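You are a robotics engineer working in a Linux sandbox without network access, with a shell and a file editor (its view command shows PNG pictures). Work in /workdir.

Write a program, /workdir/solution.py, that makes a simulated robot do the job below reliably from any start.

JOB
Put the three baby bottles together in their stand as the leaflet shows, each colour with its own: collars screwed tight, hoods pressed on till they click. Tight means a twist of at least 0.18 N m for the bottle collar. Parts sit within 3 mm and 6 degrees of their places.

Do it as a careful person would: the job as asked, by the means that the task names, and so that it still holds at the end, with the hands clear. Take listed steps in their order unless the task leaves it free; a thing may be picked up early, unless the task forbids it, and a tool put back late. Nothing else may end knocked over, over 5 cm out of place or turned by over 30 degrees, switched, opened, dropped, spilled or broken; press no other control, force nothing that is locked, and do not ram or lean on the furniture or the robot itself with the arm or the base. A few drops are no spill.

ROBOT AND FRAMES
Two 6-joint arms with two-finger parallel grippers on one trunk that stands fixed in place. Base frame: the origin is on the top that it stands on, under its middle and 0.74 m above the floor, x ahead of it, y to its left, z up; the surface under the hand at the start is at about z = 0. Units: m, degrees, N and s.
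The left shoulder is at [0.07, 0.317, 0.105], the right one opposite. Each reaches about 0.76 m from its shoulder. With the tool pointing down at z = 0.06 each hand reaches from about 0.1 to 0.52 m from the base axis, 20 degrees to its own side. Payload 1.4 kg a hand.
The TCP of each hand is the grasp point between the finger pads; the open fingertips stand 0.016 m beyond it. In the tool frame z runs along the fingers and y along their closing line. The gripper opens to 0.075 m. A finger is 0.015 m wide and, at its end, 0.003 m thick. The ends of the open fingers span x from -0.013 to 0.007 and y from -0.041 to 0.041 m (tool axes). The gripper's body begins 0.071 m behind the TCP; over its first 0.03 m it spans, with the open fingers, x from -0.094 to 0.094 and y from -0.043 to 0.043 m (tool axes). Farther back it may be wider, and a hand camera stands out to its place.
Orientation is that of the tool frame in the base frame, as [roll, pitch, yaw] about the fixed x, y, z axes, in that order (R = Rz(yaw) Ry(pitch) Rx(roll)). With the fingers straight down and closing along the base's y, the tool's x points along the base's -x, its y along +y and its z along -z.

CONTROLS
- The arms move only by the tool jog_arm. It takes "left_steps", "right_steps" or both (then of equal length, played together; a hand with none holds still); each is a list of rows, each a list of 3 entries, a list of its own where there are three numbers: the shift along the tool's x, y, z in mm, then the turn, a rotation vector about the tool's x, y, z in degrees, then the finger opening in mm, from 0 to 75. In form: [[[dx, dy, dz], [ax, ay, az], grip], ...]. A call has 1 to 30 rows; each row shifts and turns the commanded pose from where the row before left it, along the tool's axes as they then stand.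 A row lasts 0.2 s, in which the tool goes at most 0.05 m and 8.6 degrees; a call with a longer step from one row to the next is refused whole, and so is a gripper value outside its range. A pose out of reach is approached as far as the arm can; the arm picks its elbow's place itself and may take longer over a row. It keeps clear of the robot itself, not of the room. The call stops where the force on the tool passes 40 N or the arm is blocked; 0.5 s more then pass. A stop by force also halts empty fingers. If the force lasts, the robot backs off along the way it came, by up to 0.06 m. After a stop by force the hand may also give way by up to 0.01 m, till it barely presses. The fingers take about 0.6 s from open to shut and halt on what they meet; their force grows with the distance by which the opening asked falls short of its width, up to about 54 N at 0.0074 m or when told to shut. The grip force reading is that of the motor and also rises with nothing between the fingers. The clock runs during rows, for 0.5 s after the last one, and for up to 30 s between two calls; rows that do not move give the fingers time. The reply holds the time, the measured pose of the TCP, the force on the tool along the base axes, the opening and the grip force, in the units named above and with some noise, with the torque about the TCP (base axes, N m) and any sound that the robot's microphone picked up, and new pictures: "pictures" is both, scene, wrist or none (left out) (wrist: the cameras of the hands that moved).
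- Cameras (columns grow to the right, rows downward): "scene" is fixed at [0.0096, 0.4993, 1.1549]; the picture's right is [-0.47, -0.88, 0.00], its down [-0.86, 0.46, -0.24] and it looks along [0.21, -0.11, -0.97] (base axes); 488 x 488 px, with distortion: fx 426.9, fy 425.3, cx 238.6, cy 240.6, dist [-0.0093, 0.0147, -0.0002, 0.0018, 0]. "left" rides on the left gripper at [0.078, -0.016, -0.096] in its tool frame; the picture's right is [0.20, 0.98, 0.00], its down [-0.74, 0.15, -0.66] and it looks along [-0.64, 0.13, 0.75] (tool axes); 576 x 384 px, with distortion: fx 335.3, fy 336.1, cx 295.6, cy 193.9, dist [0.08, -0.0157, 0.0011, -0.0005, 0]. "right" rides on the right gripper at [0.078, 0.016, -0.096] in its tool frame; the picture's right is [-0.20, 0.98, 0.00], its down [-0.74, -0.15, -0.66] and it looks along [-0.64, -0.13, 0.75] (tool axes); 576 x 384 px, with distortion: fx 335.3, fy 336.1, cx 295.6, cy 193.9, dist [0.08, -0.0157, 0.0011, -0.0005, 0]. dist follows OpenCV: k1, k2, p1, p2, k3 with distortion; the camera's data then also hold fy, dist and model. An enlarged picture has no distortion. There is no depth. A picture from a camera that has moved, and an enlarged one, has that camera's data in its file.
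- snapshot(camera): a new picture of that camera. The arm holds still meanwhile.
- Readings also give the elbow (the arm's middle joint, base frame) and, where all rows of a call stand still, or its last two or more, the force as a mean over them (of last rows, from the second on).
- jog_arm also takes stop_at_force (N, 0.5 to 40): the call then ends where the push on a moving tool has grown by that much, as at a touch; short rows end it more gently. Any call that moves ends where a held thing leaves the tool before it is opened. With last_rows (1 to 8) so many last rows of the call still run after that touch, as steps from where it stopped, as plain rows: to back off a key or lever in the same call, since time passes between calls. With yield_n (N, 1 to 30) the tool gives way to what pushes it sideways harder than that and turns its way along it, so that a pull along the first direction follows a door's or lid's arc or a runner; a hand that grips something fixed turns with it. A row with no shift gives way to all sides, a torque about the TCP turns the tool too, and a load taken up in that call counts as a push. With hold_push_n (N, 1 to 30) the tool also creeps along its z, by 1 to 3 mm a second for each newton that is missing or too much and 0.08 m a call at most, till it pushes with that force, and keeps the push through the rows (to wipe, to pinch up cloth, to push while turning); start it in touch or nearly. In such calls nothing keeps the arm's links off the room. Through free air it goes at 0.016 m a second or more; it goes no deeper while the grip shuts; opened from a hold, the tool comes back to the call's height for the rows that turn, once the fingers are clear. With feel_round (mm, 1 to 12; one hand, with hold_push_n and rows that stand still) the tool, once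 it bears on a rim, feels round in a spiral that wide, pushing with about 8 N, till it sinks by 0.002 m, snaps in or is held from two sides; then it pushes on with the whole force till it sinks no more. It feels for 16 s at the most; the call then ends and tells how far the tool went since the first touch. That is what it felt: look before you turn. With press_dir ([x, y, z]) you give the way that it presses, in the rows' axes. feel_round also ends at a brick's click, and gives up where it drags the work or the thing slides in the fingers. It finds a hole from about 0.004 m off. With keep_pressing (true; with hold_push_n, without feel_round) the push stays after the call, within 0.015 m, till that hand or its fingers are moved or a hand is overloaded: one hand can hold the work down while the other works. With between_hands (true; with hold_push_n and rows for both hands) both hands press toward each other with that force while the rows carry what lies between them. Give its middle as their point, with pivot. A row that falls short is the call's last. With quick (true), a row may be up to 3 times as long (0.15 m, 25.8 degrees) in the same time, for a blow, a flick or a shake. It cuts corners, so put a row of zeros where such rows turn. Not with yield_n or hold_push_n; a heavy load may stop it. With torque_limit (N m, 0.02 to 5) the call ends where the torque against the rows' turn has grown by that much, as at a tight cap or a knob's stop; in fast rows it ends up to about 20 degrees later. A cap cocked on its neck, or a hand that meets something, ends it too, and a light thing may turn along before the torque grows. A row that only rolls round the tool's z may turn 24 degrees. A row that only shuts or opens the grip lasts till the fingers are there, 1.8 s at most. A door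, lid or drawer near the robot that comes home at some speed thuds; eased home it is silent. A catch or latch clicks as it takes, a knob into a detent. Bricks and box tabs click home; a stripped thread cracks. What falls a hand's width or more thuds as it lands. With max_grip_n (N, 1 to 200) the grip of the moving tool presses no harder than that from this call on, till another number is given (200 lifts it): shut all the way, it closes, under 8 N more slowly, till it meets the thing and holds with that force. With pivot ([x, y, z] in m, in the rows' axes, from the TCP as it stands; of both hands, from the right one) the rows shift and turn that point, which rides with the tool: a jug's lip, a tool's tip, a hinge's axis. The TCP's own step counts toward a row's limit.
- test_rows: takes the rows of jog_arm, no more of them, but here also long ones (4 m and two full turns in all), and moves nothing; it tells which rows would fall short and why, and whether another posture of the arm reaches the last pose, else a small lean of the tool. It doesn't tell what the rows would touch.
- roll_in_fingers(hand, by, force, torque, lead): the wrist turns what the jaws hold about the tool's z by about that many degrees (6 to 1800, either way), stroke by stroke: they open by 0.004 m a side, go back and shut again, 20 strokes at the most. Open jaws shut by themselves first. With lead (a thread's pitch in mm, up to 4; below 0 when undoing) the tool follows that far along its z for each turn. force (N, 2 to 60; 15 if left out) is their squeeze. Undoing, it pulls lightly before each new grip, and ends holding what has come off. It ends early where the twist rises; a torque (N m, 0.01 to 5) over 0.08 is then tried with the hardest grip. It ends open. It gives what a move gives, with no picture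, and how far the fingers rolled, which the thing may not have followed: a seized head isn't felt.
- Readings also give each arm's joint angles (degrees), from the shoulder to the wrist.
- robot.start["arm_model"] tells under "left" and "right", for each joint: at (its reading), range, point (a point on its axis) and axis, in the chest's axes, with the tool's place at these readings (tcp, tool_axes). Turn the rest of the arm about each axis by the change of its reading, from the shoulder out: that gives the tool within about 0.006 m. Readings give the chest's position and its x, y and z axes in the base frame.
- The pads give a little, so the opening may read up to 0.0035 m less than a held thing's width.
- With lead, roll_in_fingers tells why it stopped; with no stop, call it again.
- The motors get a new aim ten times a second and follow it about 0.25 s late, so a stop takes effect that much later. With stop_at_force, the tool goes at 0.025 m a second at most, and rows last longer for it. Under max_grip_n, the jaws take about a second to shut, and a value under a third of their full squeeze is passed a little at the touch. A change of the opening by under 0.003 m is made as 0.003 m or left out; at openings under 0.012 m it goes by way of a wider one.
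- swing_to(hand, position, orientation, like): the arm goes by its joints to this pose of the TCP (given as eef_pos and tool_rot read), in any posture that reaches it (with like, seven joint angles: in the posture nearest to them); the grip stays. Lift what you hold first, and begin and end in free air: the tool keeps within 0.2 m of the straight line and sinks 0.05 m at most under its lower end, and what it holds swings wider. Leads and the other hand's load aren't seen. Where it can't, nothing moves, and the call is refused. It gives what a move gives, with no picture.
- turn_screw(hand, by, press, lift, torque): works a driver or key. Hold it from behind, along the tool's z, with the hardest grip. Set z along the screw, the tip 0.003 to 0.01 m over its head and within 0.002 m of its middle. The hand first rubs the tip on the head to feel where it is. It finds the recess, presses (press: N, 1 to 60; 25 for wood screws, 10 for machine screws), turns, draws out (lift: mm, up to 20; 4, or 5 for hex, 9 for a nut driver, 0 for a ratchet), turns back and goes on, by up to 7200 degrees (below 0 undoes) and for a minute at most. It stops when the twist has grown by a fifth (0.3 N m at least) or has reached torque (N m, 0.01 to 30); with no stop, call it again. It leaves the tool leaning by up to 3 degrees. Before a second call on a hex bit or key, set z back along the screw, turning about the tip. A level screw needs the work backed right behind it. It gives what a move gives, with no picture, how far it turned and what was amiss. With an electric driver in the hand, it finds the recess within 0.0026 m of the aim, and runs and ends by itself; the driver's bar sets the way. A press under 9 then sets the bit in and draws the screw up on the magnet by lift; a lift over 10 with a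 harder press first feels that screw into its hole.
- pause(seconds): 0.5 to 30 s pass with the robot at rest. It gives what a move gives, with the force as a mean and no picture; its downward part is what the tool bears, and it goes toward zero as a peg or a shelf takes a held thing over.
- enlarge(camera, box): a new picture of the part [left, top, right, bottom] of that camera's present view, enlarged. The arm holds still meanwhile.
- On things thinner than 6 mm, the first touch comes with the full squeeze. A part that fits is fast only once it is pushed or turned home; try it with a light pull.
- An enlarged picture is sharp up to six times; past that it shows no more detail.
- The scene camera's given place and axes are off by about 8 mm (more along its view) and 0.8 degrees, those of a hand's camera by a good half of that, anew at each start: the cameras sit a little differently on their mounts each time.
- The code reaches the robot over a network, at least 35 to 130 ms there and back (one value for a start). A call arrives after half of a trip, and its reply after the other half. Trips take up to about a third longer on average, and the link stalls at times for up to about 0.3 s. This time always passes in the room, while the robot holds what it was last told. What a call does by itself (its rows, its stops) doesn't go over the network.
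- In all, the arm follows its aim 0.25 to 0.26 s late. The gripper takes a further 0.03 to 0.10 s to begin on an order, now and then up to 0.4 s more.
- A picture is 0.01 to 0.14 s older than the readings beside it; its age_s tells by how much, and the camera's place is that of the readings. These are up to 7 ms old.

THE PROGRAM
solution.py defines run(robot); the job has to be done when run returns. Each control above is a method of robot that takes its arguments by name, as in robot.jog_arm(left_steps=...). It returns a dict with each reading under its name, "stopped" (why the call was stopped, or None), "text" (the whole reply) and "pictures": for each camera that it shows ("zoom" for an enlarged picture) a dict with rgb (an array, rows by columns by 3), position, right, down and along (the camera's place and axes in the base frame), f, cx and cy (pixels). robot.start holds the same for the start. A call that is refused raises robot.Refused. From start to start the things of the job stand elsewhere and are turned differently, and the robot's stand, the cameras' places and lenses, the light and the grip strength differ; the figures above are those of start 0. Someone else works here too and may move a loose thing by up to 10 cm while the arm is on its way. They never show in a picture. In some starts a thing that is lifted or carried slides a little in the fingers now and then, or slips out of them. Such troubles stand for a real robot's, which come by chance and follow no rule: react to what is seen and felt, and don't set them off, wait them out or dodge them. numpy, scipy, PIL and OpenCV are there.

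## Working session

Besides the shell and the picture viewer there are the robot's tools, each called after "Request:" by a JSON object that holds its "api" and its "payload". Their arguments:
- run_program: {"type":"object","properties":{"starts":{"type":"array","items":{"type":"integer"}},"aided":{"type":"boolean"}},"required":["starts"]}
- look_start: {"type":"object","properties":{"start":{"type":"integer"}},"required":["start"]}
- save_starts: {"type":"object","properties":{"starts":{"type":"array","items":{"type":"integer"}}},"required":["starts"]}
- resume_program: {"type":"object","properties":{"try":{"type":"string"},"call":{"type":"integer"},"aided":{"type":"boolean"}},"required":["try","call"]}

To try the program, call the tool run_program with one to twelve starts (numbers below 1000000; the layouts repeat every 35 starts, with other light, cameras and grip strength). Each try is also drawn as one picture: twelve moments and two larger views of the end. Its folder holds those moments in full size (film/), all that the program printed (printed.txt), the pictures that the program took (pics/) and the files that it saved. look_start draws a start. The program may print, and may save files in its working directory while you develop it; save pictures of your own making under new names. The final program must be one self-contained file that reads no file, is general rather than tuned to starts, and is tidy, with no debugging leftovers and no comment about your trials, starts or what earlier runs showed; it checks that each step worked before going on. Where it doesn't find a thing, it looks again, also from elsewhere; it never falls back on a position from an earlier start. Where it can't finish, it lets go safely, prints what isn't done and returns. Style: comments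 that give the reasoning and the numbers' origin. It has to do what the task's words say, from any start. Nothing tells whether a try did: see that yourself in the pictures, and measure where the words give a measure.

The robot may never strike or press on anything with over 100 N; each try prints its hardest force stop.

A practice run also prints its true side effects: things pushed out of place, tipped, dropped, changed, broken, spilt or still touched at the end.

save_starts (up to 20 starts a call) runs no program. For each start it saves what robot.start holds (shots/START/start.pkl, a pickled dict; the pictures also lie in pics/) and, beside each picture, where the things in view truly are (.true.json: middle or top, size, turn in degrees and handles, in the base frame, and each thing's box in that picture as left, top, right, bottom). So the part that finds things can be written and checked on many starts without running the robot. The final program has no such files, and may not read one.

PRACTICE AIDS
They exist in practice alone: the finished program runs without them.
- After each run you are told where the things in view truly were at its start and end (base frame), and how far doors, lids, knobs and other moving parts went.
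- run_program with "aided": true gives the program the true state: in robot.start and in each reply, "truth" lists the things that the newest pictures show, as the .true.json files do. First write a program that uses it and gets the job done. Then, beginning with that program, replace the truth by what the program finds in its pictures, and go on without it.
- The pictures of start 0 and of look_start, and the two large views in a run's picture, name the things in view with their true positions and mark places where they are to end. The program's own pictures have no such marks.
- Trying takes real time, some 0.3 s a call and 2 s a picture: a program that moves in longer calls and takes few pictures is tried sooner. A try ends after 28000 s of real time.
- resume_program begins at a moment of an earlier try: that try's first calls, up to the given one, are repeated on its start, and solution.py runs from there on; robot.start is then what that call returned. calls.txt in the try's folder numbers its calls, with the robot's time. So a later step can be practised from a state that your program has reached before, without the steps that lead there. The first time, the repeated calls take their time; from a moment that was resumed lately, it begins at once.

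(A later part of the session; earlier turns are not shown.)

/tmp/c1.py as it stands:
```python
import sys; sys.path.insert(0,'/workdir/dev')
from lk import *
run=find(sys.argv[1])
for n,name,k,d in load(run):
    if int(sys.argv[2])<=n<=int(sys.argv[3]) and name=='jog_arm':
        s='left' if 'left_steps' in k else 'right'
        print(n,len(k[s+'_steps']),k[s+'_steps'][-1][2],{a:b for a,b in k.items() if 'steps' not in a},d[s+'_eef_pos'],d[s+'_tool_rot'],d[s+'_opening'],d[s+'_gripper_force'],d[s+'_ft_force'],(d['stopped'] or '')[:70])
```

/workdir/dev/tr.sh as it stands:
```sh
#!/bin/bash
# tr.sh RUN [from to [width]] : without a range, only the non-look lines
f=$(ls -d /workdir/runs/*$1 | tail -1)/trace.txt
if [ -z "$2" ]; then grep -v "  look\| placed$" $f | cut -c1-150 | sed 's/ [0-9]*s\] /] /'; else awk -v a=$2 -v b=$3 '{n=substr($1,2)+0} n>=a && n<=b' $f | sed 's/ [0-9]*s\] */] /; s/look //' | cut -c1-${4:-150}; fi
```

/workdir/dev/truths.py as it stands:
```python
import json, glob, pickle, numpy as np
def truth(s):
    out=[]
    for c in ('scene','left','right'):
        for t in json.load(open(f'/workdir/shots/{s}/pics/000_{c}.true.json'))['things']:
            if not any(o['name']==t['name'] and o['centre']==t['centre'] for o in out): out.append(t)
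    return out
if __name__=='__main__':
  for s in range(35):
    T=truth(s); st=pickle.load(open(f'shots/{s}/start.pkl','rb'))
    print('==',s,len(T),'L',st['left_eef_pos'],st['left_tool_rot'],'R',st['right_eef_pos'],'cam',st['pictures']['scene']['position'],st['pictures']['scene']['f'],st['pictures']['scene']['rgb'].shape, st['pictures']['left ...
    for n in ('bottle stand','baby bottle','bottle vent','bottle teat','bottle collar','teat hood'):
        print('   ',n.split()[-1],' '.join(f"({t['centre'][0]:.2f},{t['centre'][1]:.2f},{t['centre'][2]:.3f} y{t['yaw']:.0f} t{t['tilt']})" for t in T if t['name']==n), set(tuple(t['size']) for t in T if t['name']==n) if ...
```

Request:
{"api": "run_program", "payload": {"starts": [28,29,31,33,34,141,110,117,135,121,109,105], "aided": true}}

```text
start 28: the program ran to its end; ended at 1541 s after 843 calls; force stops 0; side effects: none; picture: runs/029_start28/film.png
truly, at the start (base frame, m): bottle stand middle [0.279, 0.203, 0.016], turned -174.0 degrees; baby bottle middle [0.25, 0.711, 0.063], turned 0.0 degrees; bottle vent middle [0.064, 0.676, 0.012], turned 92.0 degrees; bottle teat middle [0.134, 0.564, 0.027], turned -35.0 degrees; baby bottle middle [0.368, 0.7, 0.063], turned 17.0 degrees; bottle vent middle [0.227, 0.582, 0.02], turned 145.0 degrees; bottle teat middle [0.448, 0.532, 0.019], turned -101.0 degrees; baby bottle middle [0.15, 0.642, 0.063], turned -13.0 degrees; bottle vent middle [0.206, 0.477, 0.016], turned 90.0 degrees; bottle teat middle [0.325, 0.493, 0.027], turned 151.0 degrees; bottle collar middle [0.293, 0.083, 0.019], turned -130.0 degrees; teat hood middle [0.284, -0.144, 0.032], turned 56.0 degrees; bottle collar middle [0.139, -0.176, 0.022], turned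 12.0 degrees; teat hood middle [0.409, -0.109, 0.032], turned 50.0 degrees; bottle collar middle [0.276, -0.032, 0.022], turned 159.0 degrees; teat hood middle [0.105, -0.059, 0.032], turned -165.0 degrees
truly, at the end (base frame, m): bottle stand middle [0.281, 0.203, 0.016], turned -174.0 degrees; baby bottle middle [0.369, 0.211, 0.064], turned -107.0 degrees; bottle vent middle [0.064, 0.676, 0.012], turned 92.0 degrees; baby bottle middle [0.281, 0.203, 0.064], turned -142.0 degrees; baby bottle middle [0.3, 0.331, 0.055], turned 19.0 degrees; bottle teat middle [0.454, 0.376, 0.011], turned -155.0 degrees; bottle collar middle [0.369, 0.211, 0.12], turned 152.0 degrees; teat hood middle [0.369, 0.211, 0.15], turned 139.0 degrees; bottle collar middle [0.281, 0.203, 0.12], turned 22.0 degrees; teat hood middle [0.281, 0.203, 0.15], turned 69.0 degrees; bottle collar middle [0.277, -0.033, 0.022], turned 160.0 degrees; teat hood middle [0.106, -0.06, 0.032], turned -165.0 degrees; drying board middle [0.264, 0.594, 0.022], turned -95.0 degrees
129 the green bottle is no longer where it was
134 no grip on the pink bottle
END [6.0, 6.0, 1.0] MB 246 troubles 7 calls 843 robot 1541 wall 1771 cpu 128

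start 29: the program ran to its end; ended at 1362 s after 809 calls; force stops 2, the hardest at 40 N; side effects: none; picture: runs/029_start29/film.png
truly, at the start (base frame, m): bottle stand middle [0.378, 0.036, 0.016], turned -4.0 degrees; baby bottle middle [0.375, 0.45, 0.063], turned -90.0 degrees; bottle vent middle [0.182, 0.323, 0.012], turned -134.0 degrees; baby bottle middle [0.439, 0.287, 0.063], turned -126.0 degrees; bottle vent middle [0.375, 0.373, 0.05], turned -90.0 degrees; bottle teat middle [0.549, 0.33, 0.023], turned 72.0 degrees; baby bottle middle [0.302, 0.479, 0.063], turned 171.0 degrees; bottle vent middle [0.534, 0.405, 0.017], turned -161.0 degrees; bottle teat middle [0.521, 0.256, 0.024], turned -147.0 degrees; bottle collar middle [0.315, -0.195, 0.022], turned -79.0 degrees; teat hood middle [0.34, -0.348, 0.032], turned 61.0 degrees; bottle collar middle [0.238, -0.163, 0.022], turned -15.0 degrees; teat hood middle [0.422, -0.276, 0.032], turned 92.0 degrees; bottle collar middle [0.471, -0.367, 0.022], turned -161.0 degrees; teat hood middle [0.256, -0.309, 0.032], turned 172.0 degrees; drying board middle [0.346, -0.253, 0.004], turned -99.0 degrees
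truly, at the end (base frame, m): bottle stand middle [0.379, 0.036, 0.016], turned -4.0 degrees; baby bottle middle [0.291, 0.042, 0.064], turned -147.0 degrees; bottle vent middle [0.467, 0.031, 0.09], turned -52.0 degrees; bottle teat middle [0.379, 0.036, 0.146], turned 58.0 degrees; baby bottle middle [0.38, 0.037, 0.064], turned 176.0 degrees; baby bottle middle [0.468, 0.03, 0.064], turned 61.0 degrees; bottle vent middle [0.38, 0.037, 0.09], turned 44.0 degrees; bottle teat middle [0.467, 0.03, 0.146], turned -153.0 degrees; bottle collar middle [0.291, 0.042, 0.12], turned -165.0 degrees; teat hood middle [0.291, 0.042, 0.15], turned 158.0 degrees; bottle collar middle [0.38, 0.037, 0.12], turned -100.0 degrees; teat hood middle [0.38, 0.037, 0.15], turned 143.0 degrees; bottle collar middle [0.468, 0.03, 0.12], turned 70.0 degrees; teat hood middle [0.468, 0.03, 0.15], turned 124.0 degrees; drip dish middle [0.095, 0.765, 0.023], turned -90.0 degrees; wooden knob middle [0.008, 0.765, 0.028], turned -90.0 degrees
248 the left arm was out of reach
257 the left arm was out of reach
END [6.0, 6.0, 6.0] MB 235 troubles 4 calls 809 robot 1362 wall 1872 cpu 82

start 31: the program ran to its end; ended at 1414 s after 806 calls; force stops 1, the hardest at 40 N; side effects: none; picture: runs/029_start31/film.png
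truly, at the start (base frame, m): bottle stand middle [0.296, -0.042, 0.016], turned 123.0 degrees; baby bottle middle [0.336, 0.366, 0.063], turned -92.0 degrees; bottle vent middle [0.173, 0.161, 0.012], turned 167.0 degrees; bottle teat middle [0.245, 0.174, 0.024], turned -51.0 degrees; baby bottle middle [0.581, 0.34, 0.026], turned 93.0 degrees; bottle vent middle [0.437, 0.204, 0.02], turned -125.0 degrees; bottle teat middle [0.315, 0.324, 0.027], turned -116.0 degrees; baby bottle middle [0.254, 0.397, 0.063], turned 44.0 degrees; bottle vent middle [0.401, 0.384, 0.02], turned 57.0 degrees; bottle teat middle [0.547, 0.412, 0.019], turned 113.0 degrees; bottle collar middle [0.323, -0.468, 0.02], turned -148.0 degrees; teat hood middle [0.32, -0.287, 0.032], turned -32.0 degrees; bottle collar middle [0.211, -0.242, 0.021], turned 129.0 degrees; teat hood middle [0.463, -0.21, 0.03], turned 71.0 degrees; bottle collar middle [0.41, -0.307, 0.022], turned 168.0 degrees; teat hood middle [0.219, -0.382, 0.032], turned -92.0 degrees
truly, at the end (base frame, m): bottle stand middle [0.296, -0.041, 0.016], turned 123.0 degrees; baby bottle middle [0.344, -0.115, 0.064], turned 94.0 degrees; bottle teat middle [0.344, -0.114, 0.146], turned -136.0 degrees; baby bottle middle [0.297, -0.041, 0.064], turned 48.0 degrees; bottle vent middle [0.296, -0.041, 0.09], turned 61.0 degrees; bottle vent middle [0.344, -0.114, 0.09], turned -59.0 degrees; bottle teat middle [0.296, -0.041, 0.146], turned 31.0 degrees; bottle collar middle [0.344, -0.115, 0.12], turned 144.0 degrees; teat hood middle [0.344, -0.115, 0.15], turned -74.0 degrees; bottle collar middle [0.297, -0.041, 0.12], turned 16.0 degrees; teat hood middle [0.297, -0.041, 0.15], turned 39.0 degrees; bottle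 collar middle [0.249, 0.033, 0.12], turned 92.0 degrees; teat hood middle [0.249, 0.033, 0.15], turned -74.0 degrees; yellow towel middle [0.284, 0.696, 0.015], its own corners [[0.179, 0.569, 0.001], [0.37, 0.578, 0.002], [0.381, 0.819, 0.001], [0.188, 0.813, 0.001]], 33% lying open; drying board middle [0.334, 0.301, 0.022], turned -92.0 degrees; drying board middle [0.37, -0.34, 0.004], turned -89.0 degrees
313 the grip on the beige teat failed at 10 mm
354 the left arm was stopped in row 5 (left hand): the held thing left the tool; the 
END [6.0, 6.0, 6.0] MB 235 troubles 2 calls 806 robot 1414 wall 1889 cpu 93

start 33: the program ran to its end; ended at 1301 s after 784 calls; force stops 0; side effects: none; picture: runs/029_start33/film.png
truly, at the start (base frame, m): bottle stand middle [0.423, -0.255, 0.016], turned -113.0 degrees; baby bottle middle [0.355, 0.178, 0.063], turned -49.0 degrees; bottle teat middle [0.178, 0.08, 0.019], turned -31.0 degrees; baby bottle middle [0.445, 0.17, 0.063], turned 101.0 degrees; bottle vent middle [0.555, 0.129, 0.017], turned -56.0 degrees; bottle teat middle [0.394, -0.017, 0.027], turned 34.0 degrees; baby bottle middle [0.152, -0.049, 0.055], turned -115.0 degrees; bottle vent middle [0.444, 0.088, 0.02], turned 121.0 degrees; bottle teat middle [0.505, -0.016, 0.027], turned 60.0 degrees; bottle collar middle [0.478, -0.508, 0.022], turned -161.0 degrees; teat hood middle [0.479, -0.674, 0.03], turned -47.0 degrees; bottle collar middle [0.151, -0.591, 0.014], turned -20.0 degrees; teat hood middle [0.502, -0.586, 0.032], turned -99.0 degrees; bottle collar middle [0.395, -0.506, 0.022], turned 45.0 degrees; teat hood middle [0.301, -0.599, 0.032], turned 31.0 degrees; drying board middle [0.375, 0.085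, 0.022], turned -90.0 degrees
truly, at the end (base frame, m): bottle stand middle [0.424, -0.255, 0.016], turned -113.0 degrees; baby bottle middle [0.459, -0.174, 0.064], turned -73.0 degrees; bottle teat middle [0.391, -0.337, 0.146], turned 160.0 degrees; baby bottle middle [0.425, -0.255, 0.064], turned -36.0 degrees; baby bottle middle [0.391, -0.337, 0.064], turned 133.0 degrees; bottle collar middle [0.425, -0.255, 0.12], turned -57.0 degrees; teat hood middle [0.425, -0.255, 0.15], turned -51.0 degrees; bottle collar middle [0.391, -0.337, 0.12], turned -107.0 degrees; teat hood middle [0.391, -0.337, 0.15], turned 73.0 degrees; wooden knob middle [0.008, 0.465, 0.028], turned -90.0 degrees; drip grid middle [0.095, 0.562, 0.017], turned -90.0 degrees; drying board middle [0.055, 0.51, 0.004], turned -90.0 degrees; brush head middle [0.008, 0.562, 0.029], turned -90.0 degrees; yellow towel middle [0.284, 0.496, 0.015], its own corners [[0.179, 0.369, 0.001], [0.37, 0.378, 0.002], [0.381, 0.619, 0.001], [0.188, 0.613, 0.001]], 33% lying open; drying board middle [0.38, -0.542, 0.004], turned -91.0 degrees
END [6.0, 6.0, 6.0] MB 232 troubles 0 calls 784 robot 1301 wall 1822 cpu 72

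start 34: the program ran to its end; ended at 1263 s after 729 calls; force stops 0; side effects: none; picture: runs/029_start34/film.png
truly, at the start (base frame, m): bottle stand middle [0.354, 0.158, 0.016], turned 125.0 degrees; baby bottle middle [0.343, 0.554, 0.063], turned 123.0 degrees; bottle vent middle [0.143, 0.438, 0.012], turned 134.0 degrees; bottle teat middle [0.208, 0.352, 0.019], turned 177.0 degrees; baby bottle middle [0.483, 0.59, 0.063], turned 173.0 degrees; bottle vent middle [0.288, 0.417, 0.02], turned 71.0 degrees; bottle teat middle [0.392, 0.471, 0.027], turned -151.0 degrees; baby bottle middle [0.253, 0.596, 0.063], turned 158.0 degrees; bottle vent middle [0.511, 0.373, 0.017], turned -176.0 degrees; bottle teat middle [0.436, 0.359, 0.023], turned 145.0 degrees; bottle collar middle [0.513, -0.106, 0.022], turned -102.0 degrees; teat hood middle [0.374, -0.225, 0.032], turned 44.0 degrees; bottle collar middle [0.23, -0.057, 0.022], turned -48.0 degrees; teat hood middle [0.494, -0.258, 0.032], turned -171.0 degrees; bottle collar middle [0.333, -0.038, 0.022], turned 3.0 degrees; teat hood middle [0.233, -0.233, 0.032], turned -17.0 degrees
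truly, at the end (base frame, m): bottle stand middle [0.354, 0.158, 0.016], turned 125.0 degrees; baby bottle middle [0.406, 0.086, 0.064], turned 54.0 degrees; bottle vent middle [0.303, 0.229, 0.09], turned -148.0 degrees; baby bottle middle [0.355, 0.158, 0.064], turned 138.0 degrees; baby bottle middle [0.304, 0.229, 0.064], turned -62.0 degrees; bottle vent middle [0.355, 0.158, 0.09], turned 158.0 degrees; bottle collar middle [0.406, 0.086, 0.12], turned 174.0 degrees; teat hood middle [0.406, 0.086, 0.15], turned 123.0 degrees; bottle collar middle [0.355, 0.158, 0.12], turned -68.0 degrees; teat hood middle [0.355, 0.158, 0.15], turned -137.0 degrees; bottle collar middle [0.304, 0.229, 0.12], turned 171.0 degrees; teat hood middle [0.304, 0.229, 0.15], turned 33.0 degrees; drying board middle [0.358, 0.494, 0.022], turned -91.0 degrees
END [6.0, 6.0, 6.0] MB 230 troubles 0 calls 729 robot 1263 wall 1839 cpu 60

start 141: the program ran to its end; ended at 1303 s after 753 calls; force stops 0; side effects: none; picture: runs/029_start141/film.png
truly, at the start (base frame, m): bottle stand middle [0.311, -0.221, 0.016], turned -153.0 degrees; baby bottle middle [0.315, 0.039, 0.063], turned -84.0 degrees; bottle vent middle [0.245, -0.053, 0.017], turned 168.0 degrees; bottle teat middle [0.202, 0.136, 0.023], turned 79.0 degrees; baby bottle middle [0.455, 0.182, 0.063], turned 14.0 degrees; baby bottle middle [0.206, 0.277, 0.026], turned 4.0 degrees; bottle teat middle [0.53, -0.002, 0.027], turned -52.0 degrees; bottle collar middle [0.48, -0.435, 0.022], turned -71.0 degrees; teat hood middle [0.375, -0.646, 0.032], turned 25.0 degrees; bottle collar middle [0.276, -0.575, 0.022], turned 8.0 degrees; teat hood middle [0.449, -0.54, 0.032], turned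 101.0 degrees; bottle collar middle [0.4, -0.426, 0.021], turned -10.0 degrees; teat hood middle [0.185, -0.662, 0.028], turned 166.0 degrees; drying board middle [0.375, 0.085, 0.022], turned -90.0 degrees; yellow towel middle [0.284, 0.496, 0.015], its own corners [[0.179, 0.369, 0.001], [0.37, 0.378, 0.002], [0.381, 0.619, 0.001], [0.188, 0.613, 0.001]], 33% lying open; leaflet middle [0.665, -0.23, 0.133], turned -90.0 degrees
truly, at the end (base frame, m): bottle stand middle [0.312, -0.221, 0.016], turned -153.0 degrees; baby bottle middle [0.39, -0.181, 0.064], turned -133.0 degrees; bottle vent middle [0.234, -0.261, 0.09], turned 37.0 degrees; bottle teat middle [0.39, -0.18, 0.146], turned -75.0 degrees; baby bottle middle [0.312, -0.221, 0.064], turned -30.0 degrees; bottle vent middle [0.39, -0.18, 0.09], turned 13.0 degrees; bottle teat middle [0.313, -0.221, 0.146], turned 125.0 degrees; baby bottle middle [0.234, -0.261, 0.064], turned 111.0 degrees; bottle vent middle [0.313, -0.221, 0.09], turned 139.0 degrees; bottle teat middle [0.235, -0.261, 0.146], turned -107.0 degrees; bottle collar middle [0.39, -0.181, 0.12], turned -142.0 degrees; teat hood middle [0.39, -0.181, 0.15], turned 80.0 degrees; bottle collar middle [0.312, -0.221, 0.12], turned -15.0 degrees; teat hood middle [0.312, -0.221, 0.15], turned 147.0 degrees; bottle collar middle [0.234, -0.261, 0.12], turned 151.0 degrees; teat hood middle [0.234, -0.261, 0.15], turned -96.0 degrees
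END [6.0, 6.0, 6.0] MB 232 troubles 0 calls 753 robot 1303 wall 1913 cpu 67

start 110: the program ran to its end; ended at 1357 s after 802 calls; force stops 0; side effects: none; picture: runs/029_start110/film.png
truly, at the start (base frame, m): bottle stand middle [0.416, -0.289, 0.016], turned -37.0 degrees; baby bottle middle [0.395, 0.11, 0.063], turned 78.0 degrees; bottle vent middle [0.193, 0.133, 0.012], turned -157.0 degrees; bottle teat middle [0.169, -0.017, 0.019], turned 136.0 degrees; baby bottle middle [0.512, -0.02, 0.063], turned -125.0 degrees; bottle vent middle [0.545, 0.248, 0.012], turned -85.0 degrees; bottle teat middle [0.339, 0.016, 0.027], turned 35.0 degrees; baby bottle middle [0.31, 0.111, 0.063], turned 120.0 degrees; bottle vent middle [0.415, 0.202, 0.017], turned 2.0 degrees; bottle teat middle [0.428, 0.018, 0.027], turned -90.0 degrees; bottle collar middle [0.548, -0.502, 0.019], turned -1.0 degrees; teat hood middle [0.356, -0.581, 0.032], turned -167.0 degrees; bottle collar middle [0.203, -0.607, 0.019], turned 88.0 degrees; teat hood middle [0.445, -0.566, 0.032], turned 3.0 degrees; bottle collar middle [0.399, -0.655, 0.022], turned -2.0 degrees; teat hood middle [0.198, -0.445, 0.028], turned 82.0 degrees
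truly, at the end (base frame, m): bottle stand middle [0.417, -0.289, 0.016], turned -37.0 degrees; bottle vent middle [0.347, -0.235, 0.09], turned 86.0 degrees; bottle teat middle [0.347, -0.235, 0.146], turned 99.0 degrees; drip dish middle [0.095, 0.465, 0.023], turned -90.0 degrees; drying board middle [0.055, 0.51, 0.004], turned -90.0 degrees; yellow towel middle [0.284, 0.496, 0.015], its own corners [[0.179, 0.369, 0.001], [0.37, 0.378, 0.002], [0.381, 0.619, 0.001], [0.188, 0.613, 0.001]], 33% lying open; drying board middle [0.377, -0.565, 0.004], turned -87.0 degrees
END [6.0, 6.0, 6.0] MB 238 troubles 0 calls 802 robot 1357 wall 1903 cpu 74

start 117: the program ran to its end; ended at 1345 s after 779 calls; force stops 0; side effects: none; picture: runs/029_start117/film.png
truly, at the start (base frame, m): bottle stand middle [0.35, 0.293, 0.016], turned 158.0 degrees; baby bottle middle [0.34, 0.79, 0.026], turned -174.0 degrees; bottle vent middle [0.184, 0.695, 0.012], turned -19.0 degrees; bottle teat middle [0.237, 0.478, 0.027], turned -62.0 degrees; baby bottle middle [0.617, 0.709, 0.026], turned -84.0 degrees; bottle vent middle [0.486, 0.446, 0.017], turned 133.0 degrees; bottle teat middle [0.333, 0.549, 0.027], turned -100.0 degrees; baby bottle middle [0.26, 0.699, 0.063], turned -62.0 degrees; bottle vent middle [0.417, 0.709, 0.016], turned -17.0 degrees; bottle teat middle [0.544, 0.576, 0.024], turned -74.0 degrees; bottle collar middle [0.408, -0.17, 0.022], turned 95.0 degrees; teat hood middle [0.314, -0.18, 0.032], turned -91.0 degrees; bottle collar middle [0.23, 0.002, 0.022], turned -173.0 degrees; teat hood middle [0.494, -0.019, 0.032], turned -151.0 degrees; teat hood middle [0.198, -0.102, 0.028], turned 58.0 degrees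; drying board middle [0.375, 0.585, 0.022], turned -90.0 degrees
truly, at the end (base frame, m): bottle stand middle [0.352, 0.294, 0.016], turned 158.0 degrees; baby bottle middle [0.434, 0.261, 0.064], turned 100.0 degrees; baby bottle middle [0.352, 0.295, 0.064], turned 18.0 degrees; baby bottle middle [0.271, 0.328, 0.064], turned -140.0 degrees; bottle vent middle [0.352, 0.296, 0.09], turned -15.0 degrees; bottle collar middle [0.434, 0.261, 0.12], turned 17.0 degrees; teat hood middle [0.434, 0.261, 0.15], turned -23.0 degrees; bottle collar middle [0.352, 0.295, 0.12], turned 117.0 degrees; teat hood middle [0.352, 0.295, 0.15], turned -115.0 degrees; bottle collar middle [0.271, 0.328, 0.12], turned 63.0 degrees; teat hood middle [0.271, 0.328, 0.15], turned -140.0 degrees; drying board middle [0.376, 0.584, 0.022], turned -90.0 degrees
END [6.0, 6.0, 6.0] MB 234 troubles 0 calls 779 robot 1345 wall 1823 cpu 75

start 135: the program ran to its end; ended at 1404 s after 798 calls; force stops 0; side effects: none; picture: runs/029_start135/film.png
truly, at the start (base frame, m): bottle stand middle [0.425, 0.161, 0.016], turned 54.0 degrees; baby bottle middle [0.401, 0.582, 0.063], turned 147.0 degrees; bottle vent middle [0.225, 0.418, 0.016], turned -77.0 degrees; bottle teat middle [0.079, 0.451, 0.019], turned 138.0 degrees; baby bottle middle [0.527, 0.578, 0.063], turned 23.0 degrees; bottle vent middle [0.317, 0.441, 0.02], turned 148.0 degrees; bottle teat middle [0.423, 0.371, 0.027], turned -95.0 degrees; baby bottle middle [0.259, 0.687, 0.026], turned 6.0 degrees; bottle vent middle [0.424, 0.5, 0.02], turned 162.0 degrees; bottle teat middle [0.512, 0.354, 0.024], turned 147.0 degrees; bottle collar middle [0.547, -0.094, 0.02], turned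 -153.0 degrees; teat hood middle [0.365, -0.062, 0.032], turned -158.0 degrees; bottle collar middle [0.268, -0.153, 0.022], turned -19.0 degrees; teat hood middle [0.438, -0.28, 0.029], turned 169.0 degrees; bottle collar middle [0.446, -0.118, 0.022], turned 120.0 degrees; teat hood middle [0.286, -0.262, 0.032], turned 175.0 degrees
truly, at the end (base frame, m): bottle stand middle [0.426, 0.16, 0.016], turned 54.0 degrees; baby bottle middle [0.375, 0.089, 0.064], turned -19.0 degrees; bottle vent middle [0.375, 0.09, 0.09], turned 31.0 degrees; baby bottle middle [0.426, 0.16, 0.064], turned -52.0 degrees; bottle vent middle [0.479, 0.231, 0.09], turned 68.0 degrees; baby bottle middle [0.478, 0.232, 0.064], turned -134.0 degrees; bottle vent middle [0.426, 0.161, 0.09], turned 12.0 degrees; bottle collar middle [0.375, 0.089, 0.12], turned 145.0 degrees; teat hood middle [0.375, 0.089, 0.15], turned -135.0 degrees; bottle collar middle [0.426, 0.16, 0.12], turned -86.0 degrees; teat hood middle [0.426, 0.16, 0.15], turned -75.0 degrees; bottle collar middle [0.478, 0.232, 0.12], turned 38.0 degrees; teat hood middle [0.478, 0.232, 0.15], turned -156.0 degrees; drying board middle [0.375, 0.485, 0.022], turned -90.0 degrees; drip dish middle [0.095, 0.865, 0.023], turned -90.0 degrees; wooden knob middle [0.008, 0.865, 0.028], turned -90.0 degrees
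END [6.0, 6.0, 6.0] MB 231 troubles 0 calls 798 robot 1403 wall 1916 cpu 80

start 121: the program ran to its end; ended at 1096 s after 640 calls; force stops 0; side effects: none; picture: runs/029_start121/film.png
truly, at the start (base frame, m): bottle stand middle [0.384, -0.101, 0.016], turned 13.0 degrees; baby bottle middle [0.367, 0.394, 0.063], turned -89.0 degrees; bottle vent middle [0.144, 0.419, 0.012], turned 84.0 degrees; bottle teat middle [0.277, 0.36, 0.027], turned -43.0 degrees; baby bottle middle [0.462, 0.392, 0.063], turned -30.0 degrees; bottle vent middle [0.389, 0.292, 0.02], turned 6.0 degrees; bottle teat middle [0.436, 0.164, 0.019], turned -153.0 degrees; baby bottle middle [0.156, 0.178, 0.055], turned 127.0 degrees; bottle vent middle [0.375, 0.447, 0.016], turned -134.0 degrees; bottle teat middle [0.523, 0.307, 0.027], turned 90.0 degrees; bottle collar middle [0.448, -0.289, 0.022], turned -114.0 degrees; teat hood middle [0.328, -0.475, 0.03], turned 28.0 degrees; bottle collar middle [0.299, -0.325, 0.022], turned 177.0 degrees; teat hood middle [0.475, -0.375, 0.032], turned -171.0 degrees; bottle collar middle [0.477, -0.48, 0.019], turned 54.0 degrees; teat hood middle [0.202, -0.441, 0.029], turned 23.0 degrees
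truly, at the end (base frame, m): bottle stand middle [0.384, -0.101, 0.016], turned 13.0 degrees; baby bottle middle [0.298, -0.121, 0.064], turned -171.0 degrees; bottle vent middle [0.471, -0.081, 0.09], turned 31.0 degrees; bottle teat middle [0.277, 0.36, 0.027], turned -43.0 degrees; baby bottle middle [0.385, -0.102, 0.064], turned -124.0 degrees; bottle teat middle [0.47, -0.081, 0.146], turned 160.0 degrees; baby bottle middle [0.471, -0.081, 0.064], turned 69.0 degrees; bottle vent middle [0.46, 0.026, 0.042], turned -122.0 degrees; teat hood middle [0.328, -0.475, 0.03], turned 28.0 degrees; bottle collar middle [0.385, -0.102, 0.12], turned 19.0 degrees; teat hood middle [0.385, -0.102, 0.15], turned -118.0 degrees; drying board middle [0.055, 0.71, 0.004], turned -90.0 degrees; yellow towel middle [0.284, 0.696, 0.014], its own corners [[0.179, 0.569, 0.001], [0.37, 0.578, 0.002], [0.381, 0.819, 0.001], [0.188, 0.813, 0.001]], 33% lying open; drying board middle [0.368, 0.329, 0.022], turned -89.0 degrees; drying board middle [0.375, -0.345, 0.004], turned -90.0 degrees
224 the left arm was stopped in row 22 (left hand): the held thing left the tool; the
259 no grip on the blue vent
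END [6.0, 2.0, 6.0] MB 234 troubles 11 calls 640 robot 1096 wall 1354 cpu 73

start 109: the program ran to its end; ended at 1523 s after 895 calls; force stops 0; side effects: none; picture: runs/029_start109/film.png
truly, at the start (base frame, m): bottle stand middle [0.312, 0.228, 0.016], turned 19.0 degrees; baby bottle middle [0.622, 0.563, 0.026], turned 98.0 degrees; bottle vent middle [0.203, 0.614, 0.017], turned 90.0 degrees; bottle teat middle [0.111, 0.497, 0.019], turned -24.0 degrees; baby bottle middle [0.349, 0.788, 0.026], turned -173.0 degrees; bottle vent middle [0.305, 0.569, 0.02], turned 9.0 degrees; bottle teat middle [0.429, 0.683, 0.027], turned 124.0 degrees; baby bottle middle [0.254, 0.787, 0.026], turned -8.0 degrees; bottle vent middle [0.513, 0.469, 0.016], turned 38.0 degrees; bottle teat middle [0.413, 0.622, 0.027], turned -90.0 degrees; bottle collar middle [0.495, 0.075, 0.02], turned 41.0 degrees; teat hood middle [0.466, -0.18, 0.03], turned 60.0 degrees; bottle collar middle [0.209, 0.022, 0.02], turned -127.0 degrees; teat hood middle [0.347, -0.154, 0.032], turned 25.0 degrees; bottle collar middle [0.376, -0.048, 0.022], turned 113.0 degrees; teat hood middle [0.247, -0.162, 0.03], turned 89.0 degrees
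truly, at the end (base frame, m): bottle stand middle [0.312, 0.228, 0.016], turned 19.0 degrees; baby bottle middle [0.229, 0.2, 0.064], turned 172.0 degrees; baby bottle middle [0.313, 0.228, 0.064], turned 37.0 degrees; baby bottle middle [0.396, 0.256, 0.064], turned 125.0 degrees; bottle collar middle [0.229, 0.2, 0.12], turned -166.0 degrees; teat hood middle [0.229, 0.2, 0.15], turned -169.0 degrees; teat hood middle [0.313, 0.228, 0.15], turned 60.0 degrees; bottle collar middle [0.396, 0.256, 0.12], turned 47.0 degrees; teat hood middle [0.396, 0.256, 0.15], turned 159.0 degrees; drying board middle [0.375, 0.585, 0.022], turned -90.0 degrees
392 the grip on the beige teat failed at 9 mm
436 the beige teat does not sit in its place
END [6.0, 6.0, 6.0] MB 232 troubles 2 calls 895 robot 1523 wall 2076 cpu 105

start 105: the program ran to its end; ended at 1333 s after 804 calls; force stops 0; side effects: none; picture: runs/029_start105/film.png
truly, at the start (base frame, m): bottle stand middle [0.337, 0.267, 0.016], turned 121.0 degrees; baby bottle middle [0.331, 0.673, 0.063], turned 135.0 degrees; bottle vent middle [0.236, 0.507, 0.02], turned -145.0 degrees; bottle teat middle [0.188, 0.723, 0.023], turned -23.0 degrees; baby bottle middle [0.569, 0.601, 0.026], turned 82.0 degrees; bottle vent middle [0.307, 0.524, 0.02], turned 27.0 degrees; bottle teat middle [0.427, 0.466, 0.027], turned 158.0 degrees; baby bottle middle [0.089, 0.481, 0.055], turned -1.0 degrees; bottle vent middle [0.45, 0.707, 0.016], turned 119.0 degrees; bottle teat middle [0.4, 0.543, 0.027], turned -141.0 degrees; bottle collar middle [0.457, 0.007, 0.022], turned -13.0 degrees; teat hood middle [0.317, -0.183, 0.029], turned 140.0 degrees; bottle collar middle [0.163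, -0.026, 0.02], turned 31.0 degrees; teat hood middle [0.405, -0.125, 0.032], turned -81.0 degrees; teat hood middle [0.245, -0.059, 0.032], turned -102.0 degrees; drying board middle [0.325, 0.585, 0.022], turned -90.0 degrees
truly, at the end (base frame, m): bottle stand middle [0.337, 0.267, 0.016], turned 121.0 degrees; baby bottle middle [0.383, 0.192, 0.064], turned 37.0 degrees; bottle vent middle [0.383, 0.192, 0.09], turned 138.0 degrees; baby bottle middle [0.338, 0.267, 0.064], turned 105.0 degrees; baby bottle middle [0.292, 0.342, 0.064], turned -46.0 degrees; bottle collar middle [0.383, 0.192, 0.12], turned -111.0 degrees; teat hood middle [0.383, 0.192, 0.15], turned -170.0 degrees; bottle collar middle [0.338, 0.267, 0.12], turned 88.0 degrees; teat hood middle [0.338, 0.267, 0.15], turned -41.0 degrees; bottle collar middle [0.292, 0.342, 0.12], turned -152.0 degrees; teat hood middle [0.292, 0.342, 0.15], turned -26.0 degrees; drying board middle [0.33, 0.59, 0.022], turned -90.0 degrees
END [6.0, 6.0, 6.0] MB 236 troubles 0 calls 804 robot 1334 wall 1855 cpu 96
```

```bash
cd /workdir && grep -H "trouble\|not done" runs/029*/trace.txt | sed 's#runs/029_##; s#/trace.txt##' | cut -c1-150; dev/tr.sh 029_start28 108 150 190
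```

```text
start109:[392 696s] trouble: the grip on the beige teat failed at 9 mm
start109:[436 756s] trouble: the beige teat does not sit in its place
start121:[224 434s] trouble: the left arm was stopped in row 22 (left hand): the held thing left the tool; the commanded pose is now the measured one
start121:[259 488s] trouble: no grip on the blue vent
start121:[262 497s] trouble: no grip on the blue vent
start121:[265 503s] trouble: no grip on the blue vent
start121:[268 509s] trouble: no grip on the blue vent
start121:[271 517s] trouble: no grip on the blue vent
start121:[274 523s] trouble: no grip on the blue vent
start121:[277 529s] trouble: no grip on the blue vent
start121:[280 535s] trouble: no grip on the blue vent
start121:[283 543s] trouble: no grip on the blue vent
start121:[640 1096s] not done: the pink bottle, from fitting the vent on
start28:[129 290s] trouble: the green bottle is no longer where it was
start28:[134 299s] trouble: no grip on the pink bottle
start28:[484 872s] trouble: the left arm was stopped in row 7 (left hand): the held thing left the tool; the commanded pose is now the measured one
start28:[523 936s] trouble: the left arm was out of reach
start28:[558 1000s] trouble: the left arm was out of reach
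start28:[579 1047s] trouble: the left arm was stopped in row 14 (left hand): the held thing left the tool; the commanded pose is now the measured one
start28:[843 1541s] not done: the yellow bottle, from fitting the bottle on
start29:[248 450s] trouble: the left arm was out of reach
start29:[257 468s] trouble: the left arm was out of reach
start29:[265 479s] trouble: the left arm was out of reach
start29:[273 494s] trouble: the left arm was out of reach
start31:[313 578s] trouble: the grip on the beige teat failed at 10 mm
start31:[354 640s] trouble: the left arm was stopped in row 5 (left hand): the held thing left the tool; the commanded pose is now the measured one
[109] l  survey ph87/10
[111] l  survey ph84/7 gc83/10 yh98/5
[113] l  survey gb91/10
[115] l  survey bv90/8 bv90/8 bv71/10 bt96/10 pb76/3
[117] l  survey 
[119] l  survey gr84/7 pc84/10 pr78/10 yc92/10 yr59/6 yr84/5
[121] l  survey yc91/4 ph84/10 gh81/10 gc81/10 yh84/10
[123] l  survey 
[125] l  survey bv93/7 bv80/10 bt93/10
[125] survey 34s cpu leaflet [0.46 0.03 0.47] pegs [0.37 0.57 0.26 0.58 0.16 0.59] missing set() 19
[127] l  inspect<find bv79/8 gb93/10 pb89/10
[127] grip green bottle [0.37 0.7  0.08] axis [ 0. -0.  1.] left lean 20 h 68 q [54. 41. 57. 62. -1. -2.] 0.4s
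[129] l  check<pick gb23/10! pb98/3? +green bottle[0.37 0.71 0.08] -green bottle
[129] trouble: the green bottle is no longer where it was
[132] l  inspect<find bv6/10! bv0/7! bt26/10! yb9/3? pb10/10! gb1/9! +beige teat[ 0.13  0.54 -0.  ] +blue vent[0.23 0.57 0.01] +blue vent[ 0.08  0.65 -0.01] +green bottle[0.36 0.67 0.06] +pi
[134] l  inspect<find bv78/3 pb88/7
[134] trouble: no grip on the pink bottle
[137] l  inspect<find bv81/10 yb88/10
[137] grip yellow bottle [0.15 0.64 0.08] axis [ 0.01 -0.01  1.  ] left lean 15 h 68 q [ 79.  11. 100.  54.   0.   3.] 2.0s
[139] l  check<pick bv73/10 yb79/8 e(-1.2,0.6,1.3) t1/0 pb0/10! -pink bottle
[142] l  check<pick bv68/10 bv0/10! yb92/10 e(-1.3,0.5,1.3) t1/0 -blue vent
[146] l  watch<pick yb*98/9 e(-0.7,-0.7,1.8) t0/0 bv74/10 pb95/9
[146] set_down yellow bottle
[148] l  watch<set_down yb*94/9 e(-1.5,-1.0,0.3) t1/1 pr83/9 bt89/10 bt88/10
```

```bash
cd /workdir && dev/tr.sh 029_start121 212 275 170; cat dev/plan.py
```

```text
[212] l  inspect<find bv87/10
[212] grip blue vent [0.36 0.46 0.02] axis [-0.7   0.7   0.12] left lean 50 h 75 q [ 53.  23. 113.  49.  33. -81.] 0.3s
[214] l  check<pick bv89/10 e(-2.3,-1.9,2.2) t83/85 bv89/3 bt75/10
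[217] l  check<pick bv87/8 e(-2.1,-1.7,2.1) t83/85
[223] l  watch<pick bv*90/8 e(0.6,2.3,2.4) t84/85 bv78/3 bt76/10
[223] put blue vent lean 50 open 0.035 q [-61.  12. 104.  14.  -2.  -2.]
[224] trouble: the left arm was stopped in row 22 (left hand): the held thing left the tool; the commanded pose is now the measured one
[229] l  inspect<find bv79/10
[229] grip blue vent [0.16 0.42 0.02] axis [ 0.97 -0.16  0.17] left lean 60 h 75 q [ 29.   9. 127.  66.  -5.  41.] 0.3s
[231] l  check<pick bv91/9 e(-1.5,2.7,4.7) t80/78 bt61/5
[234] l  check<pick bv93/8 e(-1.5,2.6,4.8) t80/78
[239] l  watch<pick bv*95/7 e(-1.6,2.7,3.6) t78/78 bt78/3
[239] put blue vent lean 59 open 0.0354 q [-42.  24.  94.   4.   7.   3.]
[241] l  watch<line_up bv*89/7 e(1.0,-1.0,-1.9) t1/1
[243] l  watch<line_up bv*90/7 e(1.5,-1.2,-1.9) t0/1
[245] l  watch<line_up bv*79/4 e(0.1,-0.7,-2.3) t1/1 yb87/4 e(-1.0,-0.6,-1.5) t0/0
[248] l  watch<line_up bv*80/4 e(-0.1,-1.0,-1.6) t0/1 gh45/3? yb89/4 e(-1.0,-0.6,-1.5) t0/0
[249] let_go off [ 1.93 -1.22  6.78] F [ 0.4 -0.6  2.7] 
[252] l  sits<accept 
[255] r  inspect<sits pc80/7 yr76/6 gc82/4 bv80/7 bv88/6 e(-2.4,1.7,-2.1) t4/0 gb66/7 yb66/10 e(-1.1,-0.5,-1.5) t0/0
[255] sits True [-0.74  0.22 -0.7 ] tilt 3.8
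[255] blue vent placed
[257] r  find gr89/5 pc96/4 yr88/3 gb83/10 pb72/5 yb75/4 e(-1.4,-0.5,-1.6) t1/0 +blue vent[0.46 0.03 0.02]
[259] r  inspect<find bv70/10 bt90/10 bt92/10
[259] trouble: no grip on the blue vent
[262] r  inspect<find gr80/5 yr75/5 bv97/4 bv82/7 bv77/10 e(2.4,1.3,-3.9) t179/180 bt82/10 gb38/5? yb52/10
[262] trouble: no grip on the blue vent
[265] r  inspect<find bv92/10 e(1.8,1.3,-3.7) t179/180 bt91/10 bt75/10
[265] trouble: no grip on the blue vent
[268] r  inspect<find bv68/10 e(0.6,1.0,-2.6) t179/180 bt96/10
[268] trouble: no grip on the blue vent
[271] r  inspect<find pr95/5 yr88/6 bv96/3 bv89/10 e(0.3,0.5,-2.2) t179/180 bt86/8 gb77/4 yb77/10
[271] trouble: no grip on the blue vent
[274] r  inspect<find gr83/6 pr67/4 bv87/4 bv93/4 bv78/10 e(0.5,0.7,-2.2) t178/180 gb54/9
[274] trouble: no grip on the blue vent
"offline planning on the true layouts"
import sys; sys.path.insert(0,'/workdir/dev')
from sv import *
from truths import truth
def job_of(s):
    st=pickle.load(open(f'/workdir/shots/{s}/start.pkl','rb')); lo=S.lookouts; S.lookouts=lambda a:None; j=Job(Fake(st)); S.lookouts=lo; T=truth(s); n=Counter(); boards=[]
    for t in T:
        k=t['name'].split()[-1]; c=np.array(t['centre'])
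        if k=='stand':
            for i,col in zip((-1,0,1),COLOURS):
                r=Thing('ring',col,np.r_[(c+.09*i*about(2,rad(t['yaw']))[:,0])[:2],BOARD],UP); r.seated=True; j.world.add(r,.001,.01); j.stacks[col]=[r]
            mid=c[1]
        elif k in HALF:
            ax=about(2,rad(t['yaw']-90))@about(1,rad(t['tilt']))@UP; x=Thing(k,COLOURS[n[k]%3],c-HALF[k]*ax,ax); n[k]+=1; j.world.add(x,.001,.01); x.credit=2
        elif k=='board': boards.append(c)
    j.wall,j.leaflet,j.floor=min(mid-.75,-.6),(.456 if s==13 else .566,mid-LEAFLET,mid+LEAFLET),BOARD
    j.pegs=[np.array([.33+i*.105,mid+.33]) for i in(-1,0,1)]
    c=j.table.cells; wood=~((abs(c[...,0]-.325)<.16)&(abs(abs(c[...,1]-mid)-.32)<.12))&(norm(c-[j.stacks['pink'][0].place[:2]],axis=-1)>.1)&(abs(c[...,1]-mid)<.52)&(c[...,0]>.1)
    j.table.counts[0]=5; j.table.sums[0]=5*wood; j.pegs=[]
    return j
LEAFLET=getattr(S,'LEAFLET',.225)
if __name__=='__main__':
  for s in map(int,sys.argv[1:]) if sys.argv[1:] else range(35):
    j=job_of(s); out=[]
    for t in j.world.things:
        if t.kind in('bottle','vent') and t.axis[2]<.5:
            best=(0,)
            for arm in j.arms:
                room=j.room(arm,[t])
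                for lean in range(-135,140,5):
                    sc=max(ease(arm,room,grip_on(t,lean,h),t.place[None],t.axis[None],LIFT)[0].max() for h in HANDLING[t.kind].heights)
                    best=max(best,(sc,lean))
            if best[0]<.6: out.append(f'{t.kind}{t.middle()[:2]} az{deg(np.arctan2(t.axis[1],t.axis[0])):.0f} leaf{t.middle()[1]-j.leaflet[2]+LEAFLET:.2f} {np.array(best)}')
    if out: print(s,*out)
def job_at(run,n=None):
    "the job's world as the run knew it after call n"
    from lk import looks,find
    run=find(run); T=pickle.load(open(run+'/table.pkl','rb')); f=open(run+'/log.pkl','rb'); st=pickle.load(f)[3]; st['pictures']={c:getpic(st,c) for c in st['pictures']}
    lo=S.lookouts; S.lookouts=lambda a:None; j=Job(Fake(st)); S.lookouts=lo; K=looks(run); n=n or max(K)
    for k in sorted(K):
        if k<=n: d=K[k]; j.arms[d['side']=='right'].faults=d['faults']
    for x,h,seated,cr in d['things']:
        t=Thing(*x); t.seated,t.credit,t.holder=seated,cr,h and j.arms[h=='right']; j.world.add(t,.001,.01)
    for t in j.world.things:
        if t.kind=='ring' and t.seated: j.stacks[t.colour]=[t]+sorted([o for o in j.world.things if o.seated and o.kind!='ring' and norm((o.place-t.place)[:2])<.02],key=lambda o:PARTS.index(o.kind))
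    j.leaflet,j.pegs,j.floor=T['leaflet'],T['pegs'],BOARD; j.wall=min(np.mean([s[0].place[1] for s in j.stacks.values()])-.75,-.6)
    j.table.counts[:]=5; j.table.sums[:]=5.5*np.array(T['means']); return j
def why(j,t,arm):
    room=j.room(arm,[t])
    for h in HANDLING[t.kind].heights:
      rows=[]
      for lean in range(-145,146,5):
        g=grip_on(t,lean,h); R=frame(t.axis)@about(2,AZIMUTHS)@swing(g.axis,UP); p=t.place-R@g.place
        q=[inverse(arm.foot(),p+l*upward(R),R) for l in(0,LIFT)]; lw=deg(np.minimum(*map(arm.leeway,q))); op=width_of(g)+SPARE
        for i in np.nonzero((lw>0)&(abs(R[:,2,1])<.6))[0]:
            gap=[1000*room.gap_at(arm.foot(),qq[i:i+1],hand_balls(arm.side,op,l))[0] for qq,l in zip(q,(None,g))]; dig=1000*(p[i,2]-lowest_finger(R[i],op)-t.lowest()[2])
            rows.append((min(lw[i]/10,min(gap)/15,(dig+6)/6,(.6-abs(R[i,2,1]))/.15),lean,lw[i],*gap,dig,R[i,2,1],*deg(q[0][i])))
      for r in sorted(rows)[-3:]: print(arm.side,h,'score lean leeway gaps dig level q',np.array(r).round(1))
```

```bash
cd /workdir && ls -la --time-style=full-iso runs/029_start105/trace.txt runs/029_start28/trace.txt runs/029_start105/S.py; dev/tr.sh 029_start28 127 134 400; python3 dev/lk.py 029_start28 127 129 132 134 -n 2; python3 /tmp/c1.py 029_start28 122 134
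```

```text
-rw-r--r-- 1 agent agent 107183 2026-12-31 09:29:32.681597893 +0000 runs/029_start105/S.py
-rw-r--r-- 1 agent agent  26514 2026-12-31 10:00:28.023941199 +0000 runs/029_start105/trace.txt
-rw-r--r-- 1 agent agent  30613 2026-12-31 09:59:01.899938051 +0000 runs/029_start28/trace.txt
[127] l  inspect<find bv79/8 gb93/10 pb89/10
[127] grip green bottle [0.37 0.7  0.08] axis [ 0. -0.  1.] left lean 20 h 68 q [54. 41. 57. 62. -1. -2.] 0.4s
[129] l  check<pick gb23/10! pb98/3? +green bottle[0.37 0.71 0.08] -green bottle
[129] trouble: the green bottle is no longer where it was
[132] l  inspect<find bv6/10! bv0/7! bt26/10! yb9/3? pb10/10! gb1/9! +beige teat[ 0.13  0.54 -0.  ] +blue vent[0.23 0.57 0.01] +blue vent[ 0.08  0.65 -0.01] +green bottle[0.36 0.67 0.06] +pink bottle[0.24 0.69 0.05] -green bottle
[134] l  inspect<find bv78/3 pb88/7
[134] trouble: no grip on the pink bottle
122 9 75.0 {} [0.434, 0.0086, 0.1908] [-147.6, -11.2, -144.6] 0.075 0.0 [1.5, -1.0, 0.7] 
124 24 75.0 {} [0.0755, 0.6117, 0.247] [-155.1, -15.7, 5.9] 0.075 0.0 [-1.0, -0.3, -1.5] 
126 11 75.0 {} [0.353, 0.6093, 0.1922] [-132.5, 6.5, -27.4] 0.075 0.1 [0.4, -0.3, 1.8] 
128 17 69.0 {} [0.3544, 0.7177, 0.1498] [179.0, 25.5, -121.2] 0.0691 0.0 [1.9, 1.2, -0.3] 
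130 3 69.0 {} [0.3554, 0.7203, 0.152] [178.9, 26.4, -121.2] 0.0691 0.0 [2.7, 3.4, 1.3] 
131 11 75.0 {} [0.165, 0.5731, 0.1916] [-149.7, 8.3, -80.3] 0.075 0.0 [-0.6, 2.0, 0.7] 
133 12 75.0 {} [0.3704, 0.7205, 0.3217] [-128.7, 9.8, -24.6] 0.075 0.0 [1.7, 3.9, 3.3] 
```

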